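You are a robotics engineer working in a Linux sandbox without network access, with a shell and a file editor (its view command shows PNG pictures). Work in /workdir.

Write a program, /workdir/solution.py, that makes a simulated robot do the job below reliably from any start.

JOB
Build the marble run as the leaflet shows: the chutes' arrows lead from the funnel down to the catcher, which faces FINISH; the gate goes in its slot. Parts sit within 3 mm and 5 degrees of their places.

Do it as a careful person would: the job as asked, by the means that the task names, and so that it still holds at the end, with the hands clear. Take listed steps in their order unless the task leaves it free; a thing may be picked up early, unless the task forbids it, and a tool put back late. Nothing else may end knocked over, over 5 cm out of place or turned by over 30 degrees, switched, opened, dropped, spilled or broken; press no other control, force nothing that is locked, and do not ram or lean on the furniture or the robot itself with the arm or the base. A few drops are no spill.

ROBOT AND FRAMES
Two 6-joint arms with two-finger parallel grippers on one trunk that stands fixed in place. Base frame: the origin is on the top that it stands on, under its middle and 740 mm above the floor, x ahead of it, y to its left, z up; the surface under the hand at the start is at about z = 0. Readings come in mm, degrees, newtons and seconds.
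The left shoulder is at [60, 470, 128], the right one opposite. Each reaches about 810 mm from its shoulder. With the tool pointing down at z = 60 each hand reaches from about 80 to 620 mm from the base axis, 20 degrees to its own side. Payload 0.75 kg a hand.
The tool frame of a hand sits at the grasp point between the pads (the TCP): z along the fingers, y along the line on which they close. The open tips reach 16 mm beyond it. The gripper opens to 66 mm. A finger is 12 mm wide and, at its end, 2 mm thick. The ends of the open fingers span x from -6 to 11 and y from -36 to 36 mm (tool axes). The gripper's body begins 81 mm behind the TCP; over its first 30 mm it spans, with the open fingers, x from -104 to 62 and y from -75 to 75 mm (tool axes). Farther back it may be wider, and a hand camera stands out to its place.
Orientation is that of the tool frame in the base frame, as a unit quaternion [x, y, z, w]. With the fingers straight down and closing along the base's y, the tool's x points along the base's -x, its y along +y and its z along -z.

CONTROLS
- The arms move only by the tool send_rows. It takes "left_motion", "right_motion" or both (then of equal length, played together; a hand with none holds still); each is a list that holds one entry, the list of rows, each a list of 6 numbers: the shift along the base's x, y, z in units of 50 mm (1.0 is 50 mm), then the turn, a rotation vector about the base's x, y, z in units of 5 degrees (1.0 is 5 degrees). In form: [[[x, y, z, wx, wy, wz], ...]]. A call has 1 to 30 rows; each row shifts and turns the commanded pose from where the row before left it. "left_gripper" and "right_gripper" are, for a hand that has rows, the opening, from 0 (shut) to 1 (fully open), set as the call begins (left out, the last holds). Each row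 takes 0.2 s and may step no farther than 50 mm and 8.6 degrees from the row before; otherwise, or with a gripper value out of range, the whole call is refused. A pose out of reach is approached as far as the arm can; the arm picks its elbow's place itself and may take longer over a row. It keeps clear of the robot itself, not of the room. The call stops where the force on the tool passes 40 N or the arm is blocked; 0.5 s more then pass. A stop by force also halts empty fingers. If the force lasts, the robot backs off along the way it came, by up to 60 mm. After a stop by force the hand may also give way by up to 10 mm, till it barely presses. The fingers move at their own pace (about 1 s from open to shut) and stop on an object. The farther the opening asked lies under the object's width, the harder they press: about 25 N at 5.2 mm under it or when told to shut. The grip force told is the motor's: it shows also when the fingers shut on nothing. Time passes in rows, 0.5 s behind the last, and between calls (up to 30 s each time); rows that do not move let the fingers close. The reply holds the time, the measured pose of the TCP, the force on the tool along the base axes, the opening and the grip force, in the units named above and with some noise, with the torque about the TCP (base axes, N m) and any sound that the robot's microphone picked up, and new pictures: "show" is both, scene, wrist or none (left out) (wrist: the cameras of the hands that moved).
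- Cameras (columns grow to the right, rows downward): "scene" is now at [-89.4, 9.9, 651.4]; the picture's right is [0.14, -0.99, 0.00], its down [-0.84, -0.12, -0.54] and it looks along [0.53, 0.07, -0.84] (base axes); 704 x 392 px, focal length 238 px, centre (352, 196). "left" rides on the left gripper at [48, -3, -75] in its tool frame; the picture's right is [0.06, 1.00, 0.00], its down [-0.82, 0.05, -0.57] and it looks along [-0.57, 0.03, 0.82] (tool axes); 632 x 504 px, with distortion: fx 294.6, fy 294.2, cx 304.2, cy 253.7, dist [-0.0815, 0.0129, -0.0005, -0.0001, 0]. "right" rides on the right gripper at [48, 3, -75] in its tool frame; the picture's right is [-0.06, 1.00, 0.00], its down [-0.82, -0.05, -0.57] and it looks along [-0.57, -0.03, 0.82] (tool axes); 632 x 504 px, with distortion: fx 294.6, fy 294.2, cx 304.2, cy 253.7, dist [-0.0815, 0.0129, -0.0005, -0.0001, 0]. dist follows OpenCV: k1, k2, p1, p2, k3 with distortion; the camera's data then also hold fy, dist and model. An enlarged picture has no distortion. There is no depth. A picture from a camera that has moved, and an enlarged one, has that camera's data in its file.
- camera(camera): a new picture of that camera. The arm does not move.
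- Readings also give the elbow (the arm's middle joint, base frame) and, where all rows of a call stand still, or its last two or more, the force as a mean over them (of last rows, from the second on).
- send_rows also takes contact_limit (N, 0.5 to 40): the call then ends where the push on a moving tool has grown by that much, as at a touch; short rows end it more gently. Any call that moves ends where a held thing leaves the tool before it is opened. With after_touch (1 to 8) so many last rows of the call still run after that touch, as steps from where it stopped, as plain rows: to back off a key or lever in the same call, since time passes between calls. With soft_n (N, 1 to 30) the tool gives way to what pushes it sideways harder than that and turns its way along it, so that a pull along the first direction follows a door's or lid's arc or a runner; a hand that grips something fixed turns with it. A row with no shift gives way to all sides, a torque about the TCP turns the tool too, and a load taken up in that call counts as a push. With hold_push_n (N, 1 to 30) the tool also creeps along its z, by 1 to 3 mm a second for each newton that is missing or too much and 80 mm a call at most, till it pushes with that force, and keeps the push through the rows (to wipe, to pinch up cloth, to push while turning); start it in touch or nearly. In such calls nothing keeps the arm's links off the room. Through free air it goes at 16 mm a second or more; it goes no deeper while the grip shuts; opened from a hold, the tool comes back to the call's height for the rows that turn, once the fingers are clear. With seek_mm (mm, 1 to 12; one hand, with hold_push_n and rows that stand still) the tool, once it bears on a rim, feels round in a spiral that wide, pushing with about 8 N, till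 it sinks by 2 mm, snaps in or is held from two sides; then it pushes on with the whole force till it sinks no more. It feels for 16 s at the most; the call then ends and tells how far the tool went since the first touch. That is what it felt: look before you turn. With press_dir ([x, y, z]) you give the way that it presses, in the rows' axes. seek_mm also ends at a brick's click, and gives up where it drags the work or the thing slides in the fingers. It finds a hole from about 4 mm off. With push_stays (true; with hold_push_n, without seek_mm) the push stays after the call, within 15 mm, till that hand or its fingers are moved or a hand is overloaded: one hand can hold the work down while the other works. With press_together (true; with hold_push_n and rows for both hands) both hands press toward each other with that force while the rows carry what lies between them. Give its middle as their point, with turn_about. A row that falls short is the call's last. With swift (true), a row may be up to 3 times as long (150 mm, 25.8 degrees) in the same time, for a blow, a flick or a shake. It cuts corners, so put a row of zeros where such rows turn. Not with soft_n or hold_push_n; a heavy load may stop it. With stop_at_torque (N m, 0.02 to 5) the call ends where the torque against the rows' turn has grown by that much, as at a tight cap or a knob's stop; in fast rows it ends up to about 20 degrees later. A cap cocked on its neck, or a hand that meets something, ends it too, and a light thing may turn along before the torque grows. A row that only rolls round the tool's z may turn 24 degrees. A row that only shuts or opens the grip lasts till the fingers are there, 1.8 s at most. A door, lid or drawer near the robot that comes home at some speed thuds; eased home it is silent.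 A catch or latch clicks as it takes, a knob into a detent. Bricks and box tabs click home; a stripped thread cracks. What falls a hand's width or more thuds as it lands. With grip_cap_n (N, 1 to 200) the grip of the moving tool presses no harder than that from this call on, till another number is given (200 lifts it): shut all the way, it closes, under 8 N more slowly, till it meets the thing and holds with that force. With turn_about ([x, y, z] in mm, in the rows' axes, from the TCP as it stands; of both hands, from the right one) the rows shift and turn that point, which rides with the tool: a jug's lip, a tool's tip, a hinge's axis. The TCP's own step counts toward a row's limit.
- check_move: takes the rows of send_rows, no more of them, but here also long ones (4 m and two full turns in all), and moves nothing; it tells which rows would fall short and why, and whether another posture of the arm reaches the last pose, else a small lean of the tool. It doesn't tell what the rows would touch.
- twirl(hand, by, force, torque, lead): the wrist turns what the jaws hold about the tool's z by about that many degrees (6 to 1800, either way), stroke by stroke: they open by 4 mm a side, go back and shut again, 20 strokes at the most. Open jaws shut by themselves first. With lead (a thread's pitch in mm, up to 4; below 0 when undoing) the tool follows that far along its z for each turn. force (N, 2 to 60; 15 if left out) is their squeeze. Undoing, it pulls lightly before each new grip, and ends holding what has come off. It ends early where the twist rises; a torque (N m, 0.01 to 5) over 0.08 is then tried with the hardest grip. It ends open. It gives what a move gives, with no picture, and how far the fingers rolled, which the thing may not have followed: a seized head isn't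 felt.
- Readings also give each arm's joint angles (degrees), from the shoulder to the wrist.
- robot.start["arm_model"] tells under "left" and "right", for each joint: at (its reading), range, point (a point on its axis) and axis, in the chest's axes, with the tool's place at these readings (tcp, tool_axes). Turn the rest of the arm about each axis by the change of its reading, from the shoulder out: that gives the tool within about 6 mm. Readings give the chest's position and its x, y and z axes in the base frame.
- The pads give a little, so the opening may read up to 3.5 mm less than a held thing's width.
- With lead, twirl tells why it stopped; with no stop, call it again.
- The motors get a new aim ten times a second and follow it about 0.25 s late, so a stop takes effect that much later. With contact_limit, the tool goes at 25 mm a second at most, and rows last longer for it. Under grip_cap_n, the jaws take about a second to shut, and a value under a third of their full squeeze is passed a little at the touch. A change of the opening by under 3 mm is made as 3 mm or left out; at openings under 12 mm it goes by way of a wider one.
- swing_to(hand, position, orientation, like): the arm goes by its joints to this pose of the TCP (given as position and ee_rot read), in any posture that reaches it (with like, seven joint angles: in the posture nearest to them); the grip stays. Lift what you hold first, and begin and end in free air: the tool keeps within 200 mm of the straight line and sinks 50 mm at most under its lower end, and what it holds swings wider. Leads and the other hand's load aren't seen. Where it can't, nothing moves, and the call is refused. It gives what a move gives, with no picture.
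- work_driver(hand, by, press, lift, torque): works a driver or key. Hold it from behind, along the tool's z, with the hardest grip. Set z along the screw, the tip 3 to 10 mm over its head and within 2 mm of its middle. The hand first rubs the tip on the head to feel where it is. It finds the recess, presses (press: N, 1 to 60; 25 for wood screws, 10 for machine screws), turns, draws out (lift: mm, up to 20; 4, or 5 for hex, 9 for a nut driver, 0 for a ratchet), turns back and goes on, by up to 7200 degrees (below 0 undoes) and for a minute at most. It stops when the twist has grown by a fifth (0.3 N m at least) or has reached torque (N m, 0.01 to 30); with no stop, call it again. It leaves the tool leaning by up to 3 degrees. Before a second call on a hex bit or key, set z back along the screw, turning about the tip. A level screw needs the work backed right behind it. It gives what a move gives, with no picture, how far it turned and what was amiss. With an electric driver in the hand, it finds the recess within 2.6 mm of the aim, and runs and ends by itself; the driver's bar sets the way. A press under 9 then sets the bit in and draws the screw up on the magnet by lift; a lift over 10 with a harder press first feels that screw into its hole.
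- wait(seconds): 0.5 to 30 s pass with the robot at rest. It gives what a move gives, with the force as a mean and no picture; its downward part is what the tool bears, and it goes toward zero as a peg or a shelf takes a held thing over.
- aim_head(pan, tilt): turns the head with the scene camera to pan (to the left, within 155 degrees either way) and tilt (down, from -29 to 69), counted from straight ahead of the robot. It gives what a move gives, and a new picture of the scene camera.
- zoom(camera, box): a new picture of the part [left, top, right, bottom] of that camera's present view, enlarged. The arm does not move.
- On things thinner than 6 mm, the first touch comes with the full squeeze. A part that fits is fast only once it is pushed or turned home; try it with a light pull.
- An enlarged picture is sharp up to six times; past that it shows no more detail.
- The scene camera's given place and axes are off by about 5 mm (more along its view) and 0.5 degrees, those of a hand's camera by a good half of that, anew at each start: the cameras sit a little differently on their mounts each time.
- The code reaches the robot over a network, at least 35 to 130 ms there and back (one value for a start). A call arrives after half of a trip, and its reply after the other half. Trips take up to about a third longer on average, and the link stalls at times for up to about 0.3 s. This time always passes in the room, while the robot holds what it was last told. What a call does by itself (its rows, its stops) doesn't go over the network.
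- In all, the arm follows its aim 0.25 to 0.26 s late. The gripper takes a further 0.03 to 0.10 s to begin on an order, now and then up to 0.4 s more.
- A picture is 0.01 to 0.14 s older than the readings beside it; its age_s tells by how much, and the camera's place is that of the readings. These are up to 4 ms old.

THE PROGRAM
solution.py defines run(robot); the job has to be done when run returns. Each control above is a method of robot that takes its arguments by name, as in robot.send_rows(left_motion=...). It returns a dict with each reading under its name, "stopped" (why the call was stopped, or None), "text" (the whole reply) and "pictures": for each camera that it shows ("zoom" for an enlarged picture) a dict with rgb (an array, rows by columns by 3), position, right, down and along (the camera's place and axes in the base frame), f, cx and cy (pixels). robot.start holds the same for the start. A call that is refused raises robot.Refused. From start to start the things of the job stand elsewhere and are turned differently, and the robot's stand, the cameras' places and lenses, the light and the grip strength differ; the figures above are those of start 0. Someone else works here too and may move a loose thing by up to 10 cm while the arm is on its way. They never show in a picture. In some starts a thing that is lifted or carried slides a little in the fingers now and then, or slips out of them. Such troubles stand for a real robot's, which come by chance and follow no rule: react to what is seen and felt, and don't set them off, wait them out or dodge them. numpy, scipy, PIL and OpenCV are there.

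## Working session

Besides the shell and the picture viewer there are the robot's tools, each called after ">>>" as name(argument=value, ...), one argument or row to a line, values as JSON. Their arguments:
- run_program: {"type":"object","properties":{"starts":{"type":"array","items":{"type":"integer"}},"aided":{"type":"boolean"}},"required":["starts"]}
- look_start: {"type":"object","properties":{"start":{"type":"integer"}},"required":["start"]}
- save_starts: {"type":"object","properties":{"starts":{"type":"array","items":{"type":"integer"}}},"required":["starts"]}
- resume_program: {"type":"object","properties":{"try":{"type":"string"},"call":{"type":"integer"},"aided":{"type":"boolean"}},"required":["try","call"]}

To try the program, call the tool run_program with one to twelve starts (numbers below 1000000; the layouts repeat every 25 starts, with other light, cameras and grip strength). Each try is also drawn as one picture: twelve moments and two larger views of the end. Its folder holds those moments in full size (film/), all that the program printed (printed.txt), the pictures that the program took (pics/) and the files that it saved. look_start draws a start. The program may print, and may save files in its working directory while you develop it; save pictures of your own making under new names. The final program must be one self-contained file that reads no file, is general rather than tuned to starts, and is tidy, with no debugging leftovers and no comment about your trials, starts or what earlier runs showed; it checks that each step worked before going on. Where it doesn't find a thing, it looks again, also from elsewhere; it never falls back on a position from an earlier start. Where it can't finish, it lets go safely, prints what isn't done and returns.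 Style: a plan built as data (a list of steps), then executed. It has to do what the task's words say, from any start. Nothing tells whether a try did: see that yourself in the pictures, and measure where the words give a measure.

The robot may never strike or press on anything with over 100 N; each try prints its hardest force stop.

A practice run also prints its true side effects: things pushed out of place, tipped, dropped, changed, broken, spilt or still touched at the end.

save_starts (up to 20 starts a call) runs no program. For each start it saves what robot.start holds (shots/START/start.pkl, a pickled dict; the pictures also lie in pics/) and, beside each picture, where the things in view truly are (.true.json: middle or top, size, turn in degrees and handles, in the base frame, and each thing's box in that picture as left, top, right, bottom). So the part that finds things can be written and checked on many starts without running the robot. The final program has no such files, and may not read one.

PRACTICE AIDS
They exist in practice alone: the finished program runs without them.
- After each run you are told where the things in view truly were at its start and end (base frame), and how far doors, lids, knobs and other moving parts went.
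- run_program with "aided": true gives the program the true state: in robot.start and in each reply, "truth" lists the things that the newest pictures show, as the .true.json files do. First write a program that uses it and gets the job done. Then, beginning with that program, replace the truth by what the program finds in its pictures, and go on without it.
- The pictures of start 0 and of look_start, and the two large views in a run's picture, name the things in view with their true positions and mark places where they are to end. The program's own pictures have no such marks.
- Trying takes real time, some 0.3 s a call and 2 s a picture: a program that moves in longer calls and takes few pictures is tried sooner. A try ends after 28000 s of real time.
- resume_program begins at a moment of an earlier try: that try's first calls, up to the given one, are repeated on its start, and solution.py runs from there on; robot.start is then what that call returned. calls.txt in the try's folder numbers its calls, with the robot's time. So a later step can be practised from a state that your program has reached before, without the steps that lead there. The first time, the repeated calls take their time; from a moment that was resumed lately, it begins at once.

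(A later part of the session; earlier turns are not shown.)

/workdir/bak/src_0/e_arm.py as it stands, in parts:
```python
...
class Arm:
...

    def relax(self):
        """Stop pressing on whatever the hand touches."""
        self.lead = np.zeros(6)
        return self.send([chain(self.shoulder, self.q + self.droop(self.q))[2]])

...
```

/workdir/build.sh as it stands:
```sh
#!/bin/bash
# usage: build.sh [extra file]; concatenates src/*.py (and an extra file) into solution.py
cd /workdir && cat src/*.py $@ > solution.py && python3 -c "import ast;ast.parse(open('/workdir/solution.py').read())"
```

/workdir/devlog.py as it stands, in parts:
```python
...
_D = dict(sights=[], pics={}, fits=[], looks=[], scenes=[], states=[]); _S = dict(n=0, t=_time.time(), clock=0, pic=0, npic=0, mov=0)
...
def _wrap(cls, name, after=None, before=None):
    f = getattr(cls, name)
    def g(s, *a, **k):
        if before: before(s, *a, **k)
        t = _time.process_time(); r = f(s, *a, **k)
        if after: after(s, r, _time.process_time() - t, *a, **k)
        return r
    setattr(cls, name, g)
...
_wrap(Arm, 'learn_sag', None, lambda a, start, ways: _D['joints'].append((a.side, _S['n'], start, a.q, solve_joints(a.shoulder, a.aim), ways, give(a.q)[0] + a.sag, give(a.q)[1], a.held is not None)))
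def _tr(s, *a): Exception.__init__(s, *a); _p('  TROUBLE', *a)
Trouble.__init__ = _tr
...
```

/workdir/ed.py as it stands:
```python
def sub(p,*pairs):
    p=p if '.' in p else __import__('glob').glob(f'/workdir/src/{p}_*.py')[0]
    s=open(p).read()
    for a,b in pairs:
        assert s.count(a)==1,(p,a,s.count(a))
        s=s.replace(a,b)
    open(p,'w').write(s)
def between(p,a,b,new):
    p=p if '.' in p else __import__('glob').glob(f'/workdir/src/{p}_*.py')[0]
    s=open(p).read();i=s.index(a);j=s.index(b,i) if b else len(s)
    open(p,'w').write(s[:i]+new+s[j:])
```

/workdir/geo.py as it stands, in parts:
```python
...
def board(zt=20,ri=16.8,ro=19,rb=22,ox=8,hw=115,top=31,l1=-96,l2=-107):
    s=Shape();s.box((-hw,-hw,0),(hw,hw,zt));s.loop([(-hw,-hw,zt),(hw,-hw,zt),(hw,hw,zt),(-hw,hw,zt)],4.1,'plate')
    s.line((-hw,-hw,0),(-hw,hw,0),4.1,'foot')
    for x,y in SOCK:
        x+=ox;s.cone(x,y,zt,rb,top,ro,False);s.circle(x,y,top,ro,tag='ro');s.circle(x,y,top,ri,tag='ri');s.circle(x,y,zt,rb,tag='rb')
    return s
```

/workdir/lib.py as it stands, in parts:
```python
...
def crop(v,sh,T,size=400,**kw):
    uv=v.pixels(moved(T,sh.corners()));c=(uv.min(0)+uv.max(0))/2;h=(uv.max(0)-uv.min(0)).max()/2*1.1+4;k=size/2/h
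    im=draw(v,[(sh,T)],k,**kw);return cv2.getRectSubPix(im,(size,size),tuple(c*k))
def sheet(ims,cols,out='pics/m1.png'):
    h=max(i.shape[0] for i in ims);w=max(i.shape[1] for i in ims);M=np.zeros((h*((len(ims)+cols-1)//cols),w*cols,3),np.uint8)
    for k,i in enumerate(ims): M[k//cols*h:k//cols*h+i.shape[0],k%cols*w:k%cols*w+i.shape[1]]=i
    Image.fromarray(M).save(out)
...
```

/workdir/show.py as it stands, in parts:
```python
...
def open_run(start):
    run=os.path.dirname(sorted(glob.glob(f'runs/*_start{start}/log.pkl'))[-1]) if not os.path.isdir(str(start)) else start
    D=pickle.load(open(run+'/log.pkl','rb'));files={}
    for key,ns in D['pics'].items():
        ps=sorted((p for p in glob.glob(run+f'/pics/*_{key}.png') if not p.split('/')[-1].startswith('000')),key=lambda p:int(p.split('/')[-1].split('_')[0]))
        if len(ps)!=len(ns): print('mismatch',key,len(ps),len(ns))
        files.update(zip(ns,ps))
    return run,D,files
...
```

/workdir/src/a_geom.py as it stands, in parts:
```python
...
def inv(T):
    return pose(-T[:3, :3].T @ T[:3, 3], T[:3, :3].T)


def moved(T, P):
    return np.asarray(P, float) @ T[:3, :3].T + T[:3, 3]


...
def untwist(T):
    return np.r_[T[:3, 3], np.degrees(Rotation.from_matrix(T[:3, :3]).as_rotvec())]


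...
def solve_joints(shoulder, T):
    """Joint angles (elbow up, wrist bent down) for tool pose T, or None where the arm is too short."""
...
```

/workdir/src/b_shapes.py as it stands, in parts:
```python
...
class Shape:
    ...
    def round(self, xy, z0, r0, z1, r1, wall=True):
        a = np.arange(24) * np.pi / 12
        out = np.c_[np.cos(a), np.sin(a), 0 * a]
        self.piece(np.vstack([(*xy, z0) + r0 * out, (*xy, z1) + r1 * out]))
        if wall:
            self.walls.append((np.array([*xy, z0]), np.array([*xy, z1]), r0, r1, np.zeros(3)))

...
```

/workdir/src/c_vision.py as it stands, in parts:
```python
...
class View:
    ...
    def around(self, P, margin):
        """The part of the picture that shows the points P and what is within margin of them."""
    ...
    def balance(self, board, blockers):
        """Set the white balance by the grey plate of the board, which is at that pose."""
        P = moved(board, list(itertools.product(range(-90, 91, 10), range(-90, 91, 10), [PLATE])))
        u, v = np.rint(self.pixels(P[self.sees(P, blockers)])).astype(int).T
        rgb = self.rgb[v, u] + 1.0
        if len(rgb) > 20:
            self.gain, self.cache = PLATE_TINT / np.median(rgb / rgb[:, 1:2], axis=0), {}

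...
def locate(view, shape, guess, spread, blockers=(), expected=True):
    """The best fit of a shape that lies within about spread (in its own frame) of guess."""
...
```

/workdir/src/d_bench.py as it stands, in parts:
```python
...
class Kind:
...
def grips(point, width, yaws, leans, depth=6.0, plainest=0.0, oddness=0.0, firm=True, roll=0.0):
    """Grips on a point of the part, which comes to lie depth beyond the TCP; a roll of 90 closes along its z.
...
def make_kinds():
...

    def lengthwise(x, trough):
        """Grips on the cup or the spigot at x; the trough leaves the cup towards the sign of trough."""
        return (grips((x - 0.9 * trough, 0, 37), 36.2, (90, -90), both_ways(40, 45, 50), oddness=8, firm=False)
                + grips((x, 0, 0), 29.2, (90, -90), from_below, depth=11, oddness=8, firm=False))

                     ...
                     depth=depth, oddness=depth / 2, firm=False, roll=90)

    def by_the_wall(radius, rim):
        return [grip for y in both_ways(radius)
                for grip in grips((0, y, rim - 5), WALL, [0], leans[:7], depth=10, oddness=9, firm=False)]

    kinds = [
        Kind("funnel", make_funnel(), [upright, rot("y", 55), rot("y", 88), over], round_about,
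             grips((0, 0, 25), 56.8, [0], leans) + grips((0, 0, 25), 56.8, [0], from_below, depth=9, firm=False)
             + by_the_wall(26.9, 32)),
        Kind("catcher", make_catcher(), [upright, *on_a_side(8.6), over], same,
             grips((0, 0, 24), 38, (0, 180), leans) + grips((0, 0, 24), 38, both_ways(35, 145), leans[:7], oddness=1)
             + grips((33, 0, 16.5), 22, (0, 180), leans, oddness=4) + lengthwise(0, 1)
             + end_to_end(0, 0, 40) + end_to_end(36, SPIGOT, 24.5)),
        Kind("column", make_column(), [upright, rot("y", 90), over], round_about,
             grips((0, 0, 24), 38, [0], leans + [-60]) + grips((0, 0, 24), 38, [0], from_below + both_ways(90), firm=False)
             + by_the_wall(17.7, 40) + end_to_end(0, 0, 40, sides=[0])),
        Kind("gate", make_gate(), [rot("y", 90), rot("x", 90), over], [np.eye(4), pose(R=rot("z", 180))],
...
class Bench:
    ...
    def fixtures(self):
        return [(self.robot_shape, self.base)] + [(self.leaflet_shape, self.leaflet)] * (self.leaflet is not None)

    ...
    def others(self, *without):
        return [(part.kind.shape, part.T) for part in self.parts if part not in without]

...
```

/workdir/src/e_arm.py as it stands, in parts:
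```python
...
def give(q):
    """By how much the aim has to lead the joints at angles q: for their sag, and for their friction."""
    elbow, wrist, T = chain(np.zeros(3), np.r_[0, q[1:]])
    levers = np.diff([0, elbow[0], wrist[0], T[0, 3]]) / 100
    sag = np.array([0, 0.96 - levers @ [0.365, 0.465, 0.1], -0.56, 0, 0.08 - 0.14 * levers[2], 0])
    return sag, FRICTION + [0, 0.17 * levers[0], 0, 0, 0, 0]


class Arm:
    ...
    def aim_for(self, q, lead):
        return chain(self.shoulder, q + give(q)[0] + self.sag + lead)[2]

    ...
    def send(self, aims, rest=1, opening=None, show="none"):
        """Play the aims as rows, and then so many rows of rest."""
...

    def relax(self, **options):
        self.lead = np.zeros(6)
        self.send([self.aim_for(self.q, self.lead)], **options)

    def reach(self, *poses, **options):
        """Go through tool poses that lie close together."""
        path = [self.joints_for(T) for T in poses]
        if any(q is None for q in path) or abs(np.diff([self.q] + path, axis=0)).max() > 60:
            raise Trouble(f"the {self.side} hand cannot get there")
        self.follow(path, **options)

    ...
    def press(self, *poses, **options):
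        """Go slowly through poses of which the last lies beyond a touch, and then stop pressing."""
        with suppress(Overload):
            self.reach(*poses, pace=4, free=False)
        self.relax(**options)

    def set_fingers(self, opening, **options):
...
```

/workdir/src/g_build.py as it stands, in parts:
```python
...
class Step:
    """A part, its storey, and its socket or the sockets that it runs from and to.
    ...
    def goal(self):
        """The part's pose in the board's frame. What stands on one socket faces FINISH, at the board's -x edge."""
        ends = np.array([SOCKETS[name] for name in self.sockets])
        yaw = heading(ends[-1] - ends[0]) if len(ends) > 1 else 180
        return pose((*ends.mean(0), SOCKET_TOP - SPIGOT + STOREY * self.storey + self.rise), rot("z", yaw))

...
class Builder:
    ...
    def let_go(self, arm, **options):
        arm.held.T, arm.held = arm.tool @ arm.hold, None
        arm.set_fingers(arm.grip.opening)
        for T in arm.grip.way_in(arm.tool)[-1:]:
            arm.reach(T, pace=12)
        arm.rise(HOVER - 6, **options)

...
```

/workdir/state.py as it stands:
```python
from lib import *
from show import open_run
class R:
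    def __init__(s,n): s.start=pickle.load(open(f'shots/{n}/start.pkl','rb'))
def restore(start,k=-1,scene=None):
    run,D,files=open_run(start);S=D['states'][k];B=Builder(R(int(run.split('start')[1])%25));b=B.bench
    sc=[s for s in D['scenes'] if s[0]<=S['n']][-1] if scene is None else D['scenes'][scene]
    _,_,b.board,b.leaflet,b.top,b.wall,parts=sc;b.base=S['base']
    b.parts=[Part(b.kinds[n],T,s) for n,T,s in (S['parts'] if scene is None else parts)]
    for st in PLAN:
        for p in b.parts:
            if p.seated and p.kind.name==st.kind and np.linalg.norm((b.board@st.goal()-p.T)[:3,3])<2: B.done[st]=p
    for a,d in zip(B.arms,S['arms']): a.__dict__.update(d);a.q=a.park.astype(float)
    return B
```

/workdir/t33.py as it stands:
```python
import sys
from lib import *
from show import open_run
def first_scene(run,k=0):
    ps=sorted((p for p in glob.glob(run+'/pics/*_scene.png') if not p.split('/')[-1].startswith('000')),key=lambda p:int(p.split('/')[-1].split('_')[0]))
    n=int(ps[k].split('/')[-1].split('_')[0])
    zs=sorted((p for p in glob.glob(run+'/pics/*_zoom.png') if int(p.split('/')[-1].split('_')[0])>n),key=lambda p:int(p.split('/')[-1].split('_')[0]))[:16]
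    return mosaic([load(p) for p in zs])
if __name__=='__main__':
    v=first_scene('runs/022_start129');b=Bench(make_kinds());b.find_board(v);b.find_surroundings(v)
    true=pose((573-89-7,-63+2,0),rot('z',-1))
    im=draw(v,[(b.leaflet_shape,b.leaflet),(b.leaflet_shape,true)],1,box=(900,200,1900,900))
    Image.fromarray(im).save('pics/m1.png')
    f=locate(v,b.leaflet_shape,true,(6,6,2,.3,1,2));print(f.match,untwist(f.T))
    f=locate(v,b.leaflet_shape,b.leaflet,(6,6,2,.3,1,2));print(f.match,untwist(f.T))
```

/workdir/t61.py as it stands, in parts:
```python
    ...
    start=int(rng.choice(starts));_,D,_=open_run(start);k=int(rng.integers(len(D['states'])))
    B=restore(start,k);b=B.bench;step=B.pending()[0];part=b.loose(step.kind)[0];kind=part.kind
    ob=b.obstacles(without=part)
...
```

```bash
cd /workdir && python3 - <<'E'
from ed import *
sub('d',('''grips((0, 0, 25), 56.8, [0], from_below, depth=9, firm=False)
             + by_the_wall(26.9, 32)),''','''grips((0, 0, 25), 56.8, [0], from_below, depth=9, firm=False)
             + by_the_spigot(0, [0]) + by_the_wall(26.9, 32)),'''),
('''    def lengthwise(x, trough):''','''    def by_the_spigot(x, yaws):
        return grips((x, 0, 0), 29.2, yaws, from_below + [180], depth=11, oddness=8, firm=False)

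    def lengthwise(x, trough):'''),
('''grips((x, 0, 0), 29.2, (90, -90), from_below, depth=11, oddness=8, firm=False))''','''by_the_spigot(x, (90, -90)))'''))
sub('e',('''        self.lead = np.zeros(6)
        self.send([self.aim_for(self.q, self.lead)], **options)''','''        """Bring the aim back to where the joints are, so that they press on nothing."""
        self.lead = self.lead / 2
        self.send([self.aim_for(self.q, self.lead)])'''),('def relax(self, **options):','def relax(self):'),
('''        """Go slowly through poses of which the last lies beyond a touch, and then stop pressing."""
        with suppress(Overload):
            self.reach(*poses, pace=4, free=False)
        self.relax(**options)
''','''        """Go slowly through poses of which the last lies beyond a touch."""
        with suppress(Overload):
            self.reach(*poses, pace=4, free=False, **options)
'''))
sub('g',('''        arm.held.T, arm.held = arm.tool @ arm.hold, None
''','''        arm.held.T, arm.held = arm.tool @ arm.hold, None
        arm.relax()
'''))
sub('devlog.py',("def _tr(s, *a):","""_D['forces'] = []
_wrap(Arm, 'send', lambda a, r, t, *x, **k: _D['forces'].append((a.side, _S['n'], a.q, solve_joints(a.shoulder, a.aim), give(a.q)[0] + a.sag, a.force, np.array(_S['last'].get(a.side + '_wrist_torque', [0, 0, 0])), a.gap)))
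def _tr(s, *a):"""))
E
sed -i 's/B=restore(start,k);b=B.bench;step=B.pending()\[0\];/B=restore(start,k);b=B.bench;step=B.pending()[0]\n    while len(sys.argv)>3 and step.kind not in sys.argv[3:]:\n        k=int(rng.integers(len(D["states"])));B=restore(start,k);b=B.bench;step=B.pending()[0]\n    /' t61.py && timeout 550 python3 t61.py 1 24 funnel catcher | cut -c1-120
```

```text
ok 157 13 funnel rest 1 rel [-143.  145.] yaw 152 ['w57/2'] 0s
ok 151 0 catcher rest 3 rel [-53.  96.] yaw -132 ['w29/48', 'w36/18', 'w38/1'] 4s
ok 156 0 catcher rest 3 rel [-30. 207.] yaw 173 ['w29/52', 'w36/18', 'w38/1'] 5s
ok 146 14 funnel rest 3 rel [ 24. 339.] yaw 44 ['w29/38', 'w57/4'] 4s
ok 157 0 catcher rest 3 rel [-181.   27.] yaw 51 ['w29/49', 'w36/18', 'w38/1'] 4s
ok 158 14 funnel rest 3 rel [  97. -171.] yaw 130 ['w29/39', 'w57/2'] 4s
ok 147 0 catcher rest 3 rel [-108. -177.] yaw -79 ['w29/53', 'w36/18', 'w38/1'] 5s
ok 145 13 funnel rest 3 rel [ 28. 196.] yaw 142 ['w29/38', 'w57/2'] 4s
ok 147 0 catcher rest 1 rel [-70.  -0.] yaw 114 ['w36/19', 'w38/1'] 4s
ok 132 0 catcher rest 3 rel [ 16. -31.] yaw 71 ['w29/48', 'w36/17', 'w38/1'] 4s
ok 146 0 catcher rest 3 rel [ 59. -65.] yaw 105 ['w29/49', 'w36/18', 'w38/1'] 5s
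ok 144 13 funnel rest 3 rel [   1. -180.] yaw -4 ['w29/38', 'w57/3'] 4s
ok 158 14 funnel rest 1 rel [ 92. -94.] yaw -55 ['w57/3'] 0s
ok 150 13 funnel rest 3 rel [-99. -62.] yaw -97 ['w29/39', 'w57/2'] 4s
ok 149 15 funnel rest 3 rel [ -0. 144.] yaw 8 ['w29/39', 'w57/2'] 3s
ok 158 14 funnel rest 1 rel [-14. -12.] yaw 137 ['w3/34', 'w57/1'] 7s
ok 145 0 catcher rest 1 rel [-184.  133.] yaw 103 ['w36/20', 'w38/1'] 5s
ok 158 0 catcher rest 1 rel [-86.  14.] yaw 131 ['w36/18', 'w38/1'] 4s
ok 150 0 catcher rest 2 rel [-178.  178.] yaw 140 ['w36/23', 'w38/1'] 3s
ok 145 13 funnel rest 1 rel [-139.   83.] yaw 162 ['w57/2'] 0s
ok 150 13 funnel rest 1 rel [ 44. -64.] yaw -56 ['w57/5'] 0s
ok 150 13 funnel rest 3 rel [-155.  123.] yaw -146 ['w29/38', 'w57/2'] 4s
ok 132 0 catcher rest 1 rel [-20.  32.] yaw 35 ['w36/18', 'w38/1'] 3s
ok 147 0 catcher rest 2 rel [ 68. -57.] yaw -113 ['w36/20', 'w38/1'] 4s
```

```bash
cd /workdir && cat devdrop.py && ./build.sh devlog.py devdrop.py
```

```text
# ======== practice only: let go of carried parts now and then
_R = dict(rng=None, left=3)
_travel = Builder.travel
def _drop(s, arm, goal, **options):
    if _R['rng'] is None: _R['rng'] = np.random.default_rng(int(abs(s.robot.start['pictures']['scene']['rgb'].astype(int).sum())) + DROP_SEED)
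    rng = _R['rng']
    if arm.held and _R['left'] and rng.random() < DROP_P.get(arm.held.kind.name.split()[-1], 0.2):
        _R['left'] -= 1
        for other in s.arms:
            if other is not arm and other.q[0] * other.park[0] < -200: other.follow(s.planner.path(other, other.park * [0, 1, 1, 1, 1, 1]))
        path = [arm.q] + s.planner.path(arm, goal)
        L = np.r_[0, np.cumsum([np.linalg.norm((arm.tool_at(a) - arm.tool_at(b))[:3, 3]) + 1e-3 for a, b in zip(path, path[1:])])]
        at = rng.uniform(0, 1) * L[-1]; k = int(np.searchsorted(L, at))
        q = path[k - 1] + (path[k] - path[k - 1]) * (at - L[k - 1]) / (L[k] - L[k - 1])
        arm.follow(path[1:k] + [q])
        arm.send([], rest=4, opening=min(arm.gap + 6, 66)); arm.send([], rest=6, opening=0)
        _p('DROPPED', arm.held.kind.name, 'from', (arm.tool @ arm.hold)[:3, 3], 'gap', arm.gap)
        _R['kind'] = arm.held.kind.name
        raise Trouble('dropped')
    return _travel(s, arm, goal, **options)
Builder.travel = _drop
def _truth(s, r, t):
    if 'kind' in _R:
        word = _R.pop('kind').split()[-1]
        tr = s.robot.camera(camera='scene').get('truth', [])
        tr = tr.get('things', tr) if isinstance(tr, dict) else tr
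        _p('   TRUTH', [(np.round(x['centre']).tolist(), x.get('size')) for x in tr if isinstance(x, dict) and x.get('name', '').endswith(word) and 'centre' in x] or str(tr)[:200])
_wrap(Builder, 'survey', _truth)
DROP_SEED, DROP_P = 0, dict(column=0.16, chute=0.18, catcher=0.3, gate=0.4, funnel=0.5)
```

>>> run_program(
  starts=[219,210,202,221],
  aided=true,
)

```text
start 219: the program ran to its end; ended at 1146 s after 428 calls; force stops 0; side effects: none; picture: runs/034_start219/film.png
truly, at the start (base frame, mm): tower column middle [87.0, -138.0, 20.0], turned 96.0 degrees; tower column middle [116.0, -244.0, 20.0], turned 121.0 degrees; tower column middle [420.0, -362.0, 20.0], turned 167.0 degrees; tower column middle [365.0, 485.0, 20.0], turned 99.0 degrees; tower column middle [245.0, 208.0, 20.0], turned -27.0 degrees; marble chute middle [306.0, 359.0, 20.0], turned -32.0 degrees; marble chute middle [312.0, -273.0, 20.0], turned 114.0 degrees; marble chute middle [436.0, 308.0, 20.0], turned -87.0 degrees; marble chute middle [424.0, -197.0, 20.0], turned -96.0 degrees; marble catcher middle [363.0, 238.0, 20.0], turned -66.0 degrees; start funnel middle [140.0, 116.0, 16.0], turned 51.0 degrees; start gate middle [495.0, -120.0, 7.0], turned 54.0 degrees; marble run board middle [335.0, 30.0, 16.0], turned -90.0 degrees; marble run leaflet middle [629.0, 30.0, 133.0], turned -90.0 degrees; gate rest middle [355.0, -395.0, 8.0], turned -90.0 degrees; crank handle middle [385.0, 625.0, 13.0], turned -90.0 degrees
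truly, at the end (base frame, mm): tower column middle [286.0, -171.0, 19.0], turned -180.0 degrees; tower column middle [305.0, -34.0, 80.0], turned 120.0 degrees; tower column middle [305.0, -35.0, 43.0], turned -147.0 degrees; tower column middle [157.0, -74.0, 20.0], turned 8.0 degrees; tower column middle [418.0, 30.0, 43.0], turned -131.0 degrees; marble chute middle [361.0, 62.0, 75.0], turned 150.0 degrees; marble chute middle [311.0, -275.0, 20.0], turned 115.0 degrees; marble chute middle [436.0, 308.0, 20.0], turned -87.0 degrees; marble chute middle [424.0, -197.0, 20.0], turned -96.0 degrees; marble catcher middle [288.0, 95.0, 43.0], turned -180.0 degrees; start funnel middle [140.0, 116.0, 16.0], turned 51.0 degrees; start gate middle [495.0, -120.0, 7.0], turned 54.0 degrees; medium spacer middle [275.0, 700.0, 12.0], turned -90.0 degrees; long spacer middle [275.0, 760.0, 17.0], turned -90.0 degrees; thumb nut middle [305.0, 635.0, 7.0], turned -90.0 degrees; short spacer middle [335.0, 700.0, 6.0], turned -90.0 degrees
Trouble: the left arm was stopped: stopped in row 28 (left hand): the held thing left the tool; the commanded pose is now the measured one
Trouble: the blue chute is not where it was
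Trouble: there is no blue chute within reach
Trouble: dropped
Trouble: dropped
Trouble: the right arm is held up
Trouble: dropped
Trouble: the left arm is held up
Trouble: the right arm is held up
Trouble: the right arm is held up
Trouble: the column is not where it was
Not done: column on B, storey 1
Not done: red chute on B to C, storey 2
Not done: column on A, storey 2
Not done: purple chute on A to B, storey 3
Not done: column on C, storey 3
Not done: green chute on C to A, storey 4
Not done: gate on C to A, storey 4
Not done: funnel on C, storey 5

start 210: the program ran to its end; ended at 826 s after 345 calls; force stops 0; side effects: none; picture: runs/034_start210/film.png
truly, at the start (base frame, mm): tower column middle [284.0, -152.0, 20.0], turned -28.0 degrees; tower column middle [494.0, -387.0, 20.0], turned 114.0 degrees; tower column middle [305.0, -233.0, 20.0], turned 84.0 degrees; tower column middle [361.0, 433.0, 20.0], turned 34.0 degrees; tower column middle [224.0, 427.0, 20.0], turned -155.0 degrees; marble chute middle [139.0, 198.0, 20.0], turned -84.0 degrees; marble chute middle [414.0, -216.0, 20.0], turned 83.0 degrees; marble chute middle [275.0, 296.0, 20.0], turned -108.0 degrees; marble chute middle [244.0, -334.0, 20.0], turned 177.0 degrees; marble catcher middle [568.0, 402.0, 20.0], turned -55.0 degrees; start funnel middle [399.0, 512.0, 16.0], turned 21.0 degrees; start gate middle [78.0, -104.0, 7.0], turned 112.0 degrees; marble run board middle [335.0, 30.0, 16.0], turned -90.0 degrees; marble run leaflet middle [582.0, 40.0, 133.0], turned -92.0 degrees; gate rest middle [355.0, -395.0, 8.0], turned -90.0 degrees
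truly, at the end (base frame, mm): tower column middle [305.0, -35.0, 43.0], turned -27.0 degrees; tower column middle [306.0, -35.0, 75.0], turned 158.0 degrees; tower column middle [418.0, 30.0, 43.0], turned -51.0 degrees; tower column middle [306.0, 95.0, 107.0], turned -24.0 degrees; tower column middle [419.0, 30.0, 139.0], turned -51.0 degrees; marble chute middle [362.0, 63.0, 75.0], turned 150.0 degrees; marble chute middle [362.0, -2.0, 107.0], turned 30.0 degrees; marble chute middle [306.0, 30.0, 139.0], turned -90.0 degrees; marble chute middle [362.0, 63.0, 171.0], turned 150.0 degrees; marble catcher middle [288.0, 95.0, 43.0], turned -180.0 degrees; start funnel middle [418.0, 31.0, 199.0], turned -174.0 degrees; start gate middle [362.0, 63.0, 181.0], turned -30.0 degrees; medium spacer middle [275.0, 700.0, 12.0], turned -90.0 degrees; long spacer middle [275.0, 760.0, 17.0], turned -90.0 degrees; thumb nut middle [305.0, 635.0, 7.0], turned -90.0 degrees; short spacer middle [335.0, 700.0, 6.0], turned -90.0 degrees
Trouble: dropped
Trouble: dropped
Trouble: dropped
The marble run is built.

start 202: the program ran to its end; ended at 1386 s after 483 calls; force stops 0; side effects: none; picture: runs/034_start202/film.png
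truly, at the start (base frame, mm): tower column middle [229.0, -151.0, 20.0], turned -97.0 degrees; tower column middle [144.0, -144.0, 20.0], turned 151.0 degrees; tower column middle [431.0, -319.0, 20.0], turned -82.0 degrees; tower column middle [352.0, 489.0, 20.0], turned 8.0 degrees; tower column middle [432.0, 556.0, 20.0], turned -161.0 degrees; marble chute middle [110.0, 109.0, 20.0], turned 165.0 degrees; marble chute middle [259.0, -409.0, 20.0], turned -68.0 degrees; marble chute middle [454.0, 357.0, 20.0], turned -102.0 degrees; marble chute middle [367.0, -207.0, 20.0], turned -24.0 degrees; marble catcher middle [196.0, 232.0, 20.0], turned -38.0 degrees; start funnel middle [246.0, 367.0, 16.0], turned -7.0 degrees; start gate middle [295.0, -126.0, 7.0], turned 25.0 degrees; marble run board middle [335.0, 30.0, 16.0], turned -90.0 degrees; marble run leaflet middle [622.0, 31.0, 133.0], turned -87.0 degrees; gate rest middle [355.0, -395.0, 8.0], turned -90.0 degrees
truly, at the end (base frame, mm): tower column middle [418.0, 30.0, 139.0], turned 38.0 degrees; tower column middle [305.0, -35.0, 43.0], turned 165.0 degrees; tower column middle [418.0, 30.0, 43.0], turned 173.0 degrees; tower column middle [305.0, 95.0, 107.0], turned -38.0 degrees; tower column middle [306.0, -35.0, 75.0], turned -112.0 degrees; marble chute middle [361.0, 63.0, 75.0], turned 150.0 degrees; marble chute middle [362.0, -2.0, 107.0], turned 30.0 degrees; marble chute middle [306.0, 30.0, 139.0], turned -90.0 degrees; marble chute middle [362.0, 63.0, 171.0], turned 150.0 degrees; marble catcher middle [288.0, 95.0, 43.0], turned -180.0 degrees; start funnel middle [418.0, 30.0, 199.0], turned 113.0 degrees; start gate middle [362.0, 63.0, 181.0], turned -30.0 degrees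; medium spacer middle [275.0, 700.0, 12.0], turned -90.0 degrees; long spacer middle [275.0, 760.0, 17.0], turned -90.0 degrees; thumb nut middle [305.0, 635.0, 7.0], turned -90.0 degrees; short spacer middle [335.0, 700.0, 6.0], turned -90.0 degrees
Trouble: dropped
Trouble: dropped
Trouble: there is no purple chute within reach
Trouble: the purple chute is not where it was
Trouble: there is no purple chute within reach
Trouble: dropped
The marble run is built.

start 221: the program ran to its end; ended at 854 s after 351 calls; force stops 0; side effects: none; picture: runs/034_start221/film.png
truly, at the start (base frame, mm): tower column middle [280.0, -226.0, 20.0], turned -171.0 degrees; tower column middle [448.0, -236.0, 20.0], turned -63.0 degrees; tower column middle [85.0, -337.0, 20.0], turned 128.0 degrees; tower column middle [200.0, 140.0, 20.0], turned 82.0 degrees; tower column middle [130.0, -40.0, 20.0], turned -142.0 degrees; marble chute middle [329.0, 178.0, 20.0], turned -110.0 degrees; marble chute middle [360.0, -289.0, 20.0], turned 99.0 degrees; marble chute middle [548.0, 233.0, 20.0], turned 150.0 degrees; marble chute middle [499.0, -379.0, 20.0], turned 36.0 degrees; marble catcher middle [110.0, 205.0, 20.0], turned 170.0 degrees; start funnel middle [227.0, 345.0, 16.0], turned 100.0 degrees; start gate middle [181.0, -234.0, 7.0], turned -111.0 degrees; marble run board middle [335.0, -70.0, 16.0], turned -90.0 degrees; gate rest middle [355.0, -495.0, 8.0], turned -90.0 degrees; marble run leaflet middle [629.0, -70.0, 133.0], turned -90.0 degrees
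truly, at the end (base frame, mm): tower column middle [418.0, -70.0, 43.0], turned 113.0 degrees; tower column middle [305.0, -135.0, 43.0], turned -49.0 degrees; tower column middle [305.0, -135.0, 75.0], turned 101.0 degrees; tower column middle [306.0, -5.0, 107.0], turned 112.0 degrees; tower column middle [418.0, -70.0, 139.0], turned 67.0 degrees; marble chute middle [361.0, -37.0, 75.0], turned 150.0 degrees; marble chute middle [362.0, -102.0, 107.0], turned 30.0 degrees; marble chute middle [305.0, -70.0, 139.0], turned -90.0 degrees; marble chute middle [361.0, -38.0, 171.0], turned 150.0 degrees; marble catcher middle [288.0, -5.0, 43.0], turned -180.0 degrees; start funnel middle [418.0, -71.0, 199.0], turned -126.0 degrees; start gate middle [361.0, -37.0, 181.0], turned -30.0 degrees; long spacer middle [275.0, 660.0, 17.0], turned -90.0 degrees; medium spacer middle [275.0, 600.0, 12.0], turned -90.0 degrees; short spacer middle [275.0, 720.0, 6.0], turned -90.0 degrees; medium spacer middle [335.0, 660.0, 12.0], turned -90.0 degrees
Trouble: dropped
Trouble: dropped
Trouble: dropped
The marble run is built.
```

```bash
cd /workdir && ./build.sh && W=200 ./L 219 'TROUBLE|DROPPED|TRUTH|MOVE|SHORT|NOT|hand search|REPLAN|seated' | sed 's/, \[[0-9., ]*\])/)/g' | sed -n '7,$p' | cut -c1-200
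```

```text
[ 81  235s] MOVE blue(315,359,18) -> CA1 left cost 1.4 (0.0,0.9) lean 20,20 plan 0s
[ 86  255s]   TROUBLE the left arm was stopped: stopped in row 28 (left hand): the held thing left the tool; the commanded pose is now the measured one
[107  272s] MOVE blue(329,163,21 t90) -> STAGE [ 53.4 241.3] t0 left cost 15.7 (0.7,0.0) lean 40,50 plan 3s
[109  310s]   hand search blue chute 15s 
[109  310s]   TROUBLE the blue chute is not where it was
[130  367s]   hand search blue chute 9s 
[131  378s]   hand search blue chute 4s 
[132  386s]   hand search blue chute 0s 
[134  396s]   hand search blue chute 5s 
[136  408s]   hand search blue chute 0s 
[138  416s]   hand search blue chute 1s 
[139  422s]   hand search blue chute 1s 
[140  426s]   hand search blue chute 1s 
[141  432s]   hand search blue chute 0s 
[142  436s]   hand search blue chute 2s 
[142  436s]   TROUBLE there is no blue chute within reach
[163  448s] MOVE blue(329,163,20 t90) -> STAGE [163. 287.] t0 left cost 19.7 (4.7,0.0) lean 40,50 plan 2s
[165  484s]   REPLAN
[165  484s] MOVE blue(322,157,29 t91) -> STAGE [242.5 340. ] t0 left cost 17.4 (2.3,0.1) lean 47,45 plan 3s
[172  504s] DROPPED blue chute from [303.5 150.7  99.2] gap 0.0
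[172  504s]   TROUBLE dropped
[193  517s]    TRUTH [([353.0, 149.0, 32.0]), ([312.0, -273.0, 20.0]), ([436.0, 308.0, 20.0]), ([424.0, -197.0, 20.0], [168.0, 38.0, 40.0
[193  517s] MOVE blue(357,144,40 t91) -> STAGE [ 81.3 249.6] t0 left cost 15.7 (0.7,0.0) lean 41,50 plan 3s
[195  552s]   REPLAN
[195  552s] MOVE blue(362,144,31 t97) -> STAGE [212.  281.4] t0 left cost 17.6 (2.4,0.0) lean 53,45 plan 3s
[207  584s] MOVE blue(212,280,20) -> CA1 left cost 0.3 (0.2,0.0) lean 0,0 plan 0s
[219  613s]    seated [ 0.2  0.2  0.2  0.1 -0.1 -0.2] 0.87
[219  613s] MOVE column(123,-245,20) -> B1 right cost 1.5 (0.0,1.4) lean 10,10 plan 1s
[227  641s] DROPPED column from [311.  -39.9 125.6] gap 0.0
[227  641s]   TROUBLE dropped
[249  656s]    TRUTH [([87.0, -138.0, 20.0]), ([308.0, -33.0, 78.0]), ([305.0, -35.0, 43.0]), ([365.0, 485.0, 20.0]), ([
[250  689s]   hand search column 7s 
[252  706s]   hand search column 6s 
[254  720s]   hand search column 4s 
[256  731s]   hand search column 3s column(544,220,19 t90)
[256  731s] MOVE column(95,-139,20) -> B1 right cost 1.5 (0.0,1.4) lean 10,10 plan 1s
[258  745s]   hand search column 1s column(94,-204,21)
[258  745s]   REPLAN
[258  745s] MOVE column(94,-204,21) -> B1 right cost 1.5 (0.0,1.4) lean 10,10 plan 1s
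[264  763s]   SHORT [-0.2  1.7  0.8 -0.5 -1.   0.2] [  2.7  -2.2 -19.7] F [ 0.2 -0.1 23.2] 
[265  763s]   SHORT [-0.2  1.7  0.7 -0.5 -0.9  0.3] [  2.8  -2.2 -19.4] F [-0.   1.3 22.4] 
[266  764s]   TROUBLE the right arm is held up
[292  791s] MOVE column(143,-172,20) -> B1 right cost 1.5 (0.0,1.4) lean 10,10 plan 1s
[299  841s] DROPPED column from [312.6 -36.3 109.5] gap 0.0
[299  841s]   TROUBLE dropped
[320  852s]    TRUTH [([286.0, -171.0, 19.0]), ([307.0, -32.0, 78.0]), ([305.0, -35.0, 43.0]), ([365.0, 485.0, 20.0]), (
[320  852s] MOVE column(373,483,20) -> B1 left cost 1.8 (0.0,1.7) lean 10,10 plan 6s
[326  904s]   SHORT [-0.1  1.8  1.1 -0.5 -0.3  0.3] [ -3.7   2.1 -23.5] F [ 3.2 -5.  23.2] 
[327  905s]   SHORT [-0.1  1.8  1.  -0.5 -0.3  0.3] [ -3.7   2.1 -23.4] F [ 1.8 -5.1 22.6] 
[328  906s]   TROUBLE the left arm is held up
[354  936s] MOVE column(147,-28,20) -> B1 right cost 1.6 (0.0,1.5) lean 10,10 plan 2s
[361  986s]   SHORT [-0.1  2.2  0.6 -0.4 -0.3  0.3] [  0.2  -2.9 -22.1] F [ 0.5  1.1 23.1] 
[362  987s]   SHORT [-0.1  2.2  0.6 -0.4 -0.2  0.3] [  0.4  -3.  -21.9] F [-0.1  1.1 23.3] 
[363  988s]   TROUBLE the right arm is held up
[389 1014s] MOVE column(63,-238,20) -> B1 right cost 1.6 (0.0,1.5) lean 10,10 plan 1s
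[395 1064s]   SHORT [-0.3  2.3  0.1  0.3  0.3  0.3] [  0.1  -2.7 -20.1] F [ 0.4  4.4 22. ] 
[396 1064s]   SHORT [-0.3  2.2  0.2  0.3  0.2  0.3] [  0.2  -2.6 -19.9] F [ 0.1  3.6 21.7] 
[397 1066s]   TROUBLE the right arm is held up
[423 1090s] MOVE column(349,-34,41 t90) -> B1 left cost 9.2 (5.6,1.8) lean 50,40 plan 4s
[425 1130s]   hand search column 5s 
[425 1130s]   TROUBLE the column is not where it was
```

```bash
cd /workdir && cat > t63.py <<'E'
import sys,time
from state import *
from t33 import first_scene
run,D,files=open_run(219)
ims=[]
for k,sc in enumerate(D['scenes']):
    if sc[0] in (248,249,319,320,422,423):
        v=first_scene(run,k);v.T=sc[1];B=restore(219,[i for i,s in enumerate(D['states']) if s['n']<=sc[0]][-1],scene=k);b=B.bench;v.balance(b.board,b.others());K=b.kinds['column']
        T=b.board@Step('column',1,'B').goal();known=b.fixtures()+b.others()
        loc=v.around(moved(T,K.middle),K.radius+25)
        for sp in ([6,6,5,8,8,8],[4,4,4,15,15,1]):
            f=locate(loc,K.shape,T,np.array(sp),known,False);print(sc[0],sp,round(f.match,2),f.count,untwist(inv(T)@f.T))
            ims.append(crop(v,K.shape,f.T,300))
sheet(ims,6)
E
python3 t63.py
```

```text
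248 [6, 6, 5, 8, 8, 8] 0.51 172 [14.42 -1.16 -8.22  0.1   0.1  -5.97]
248 [4, 4, 4, 15, 15, 1] 0.39 170 [ 2.98 -0.21 -3.07  1.55 16.49 -0.  ]
319 [6, 6, 5, 8, 8, 8] 0.4 170 [ 4.7  -0.74 -4.4   1.82 13.22  5.53]
319 [4, 4, 4, 15, 15, 1] 0.38 170 [ 3.51 -0.6  -3.07  1.46 15.57 -0.  ]
423 [6, 6, 5, 8, 8, 8] 0.6 172 [ 6.01 -0.49 -5.59  1.37 10.91  4.96]
423 [4, 4, 4, 15, 15, 1] 0.59 167 [-0.03 -0.07 -0.18  1.75 21.63  0.02]
```

View /workdir/pics/m1.png

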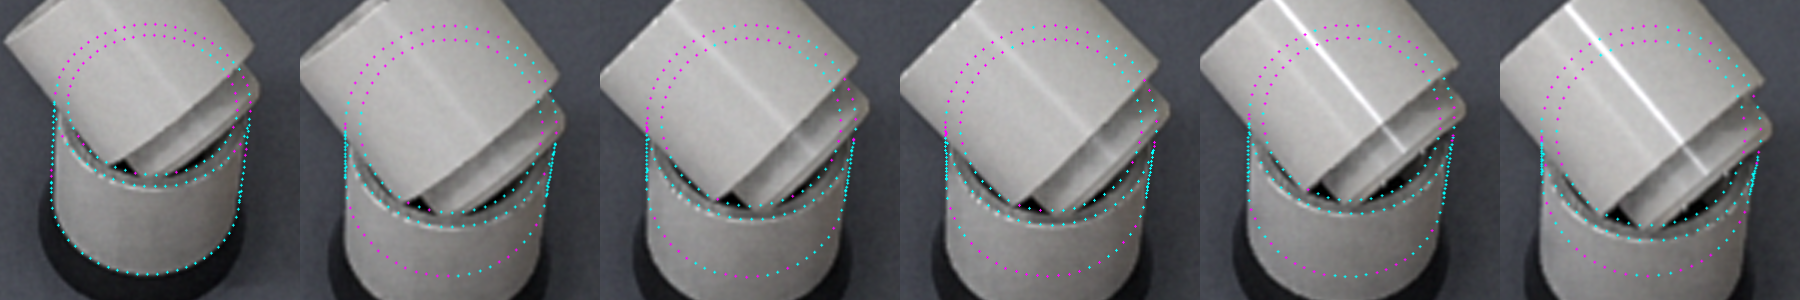

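```bash
cd /workdir && W=170 ./L 202 'TROUBLE|DROPPED|TRUTH|MOVE purple|SHORT|NOT|hand search purple chute [0-9]*s p|REPLAN' | sed 's/, \[[0-9., ]*\])/)/g' | cut -c1-150 | sed -n '4,22p'; cat > t64.py <<'E'
import sys,time
from state import *
from t33 import first_scene
ims=[]
for start,name in ((219,'blue chute'),(202,'purple chute')):
    run,D,files=open_run(start);print([s[0] for s in D['scenes']])
    for k,sc in enumerate(D['scenes']):
        if k in ((1,4) if start==219 else (2,3,4,5)):
            v=first_scene(run,k);v.T=sc[1];K=make_kinds()[name]
            Ts=[T for n,T,s in sc[6] if n==name]
            ims.append(crop(v,K.shape,Ts[0],400) if Ts else cv2.resize(v.rgb[400:1100,900:1600],(400,400)));cv2.putText(ims[-1],f'{start} {k}',(5,18),0,.6,(255,255,255),2)
sheet(ims,3)
E
python3 t64.py
```

```text
[156  436s] MOVE purple(457,359,19) -> AB3 left cost 0.1 (0.1,0.0) lean 0,0 plan 0s
[163  454s] DROPPED purple chute from [339.2 135.7 229.1] gap 0.0
[163  454s]   TROUBLE dropped
[184  467s]    TRUTH [([361.0, 63.0, 75.0]), ([361.0, -2.0, 107.0]), ([420.0, 165.0, 28.0]), ([367.0, -207.
[207  629s]   TROUBLE there is no purple chute within reach
[236  727s]   hand search purple chute 7s purple(422,163,21 t90)
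[236  727s] MOVE purple(422,163,21 t90) -> STAGE [551.4 359.3] t90 left cost 46.4 (0.5,0.3) lean 40,40 plan 2s
[237  740s]   TROUBLE the purple chute is not where it was
[278  911s]   TROUBLE there is no purple chute within reach
[299  924s] MOVE purple(428,171,20 t90) -> STAGE [344.8 328.9] t0 left cost 16.6 (0.7,0.1) lean 40,50 plan 2s
[301  964s]   REPLAN
[301  964s] MOVE purple(421,166,27 t94) -> STAGE [147.2 191.2] t0 left cost 16.8 (1.0,0.0) lean 44,50 plan 2s
[314  999s] MOVE purple(147,192,19) -> AB3 left cost 0.8 (0.1,0.6) lean 10,10 plan 0s
[321 1018s] DROPPED purple chute from [152.5 177.8  52.2] gap 0.0
[321 1018s]   TROUBLE dropped
[342 1030s]    TRUTH [([361.0, 63.0, 75.0]), ([361.0, -2.0, 107.0]), ([153.0, 178.0, 20.0]), ([367.0, -207.
[342 1030s] MOVE purple(156,182,19) -> AB3 left cost 3.7 (0.4,0.1) lean 30,30 plan 0s
[22, 107, 129, 163, 192, 248, 292, 319, 354, 389, 423]
[21, 83, 183, 229, 257, 299, 341, 483]
```

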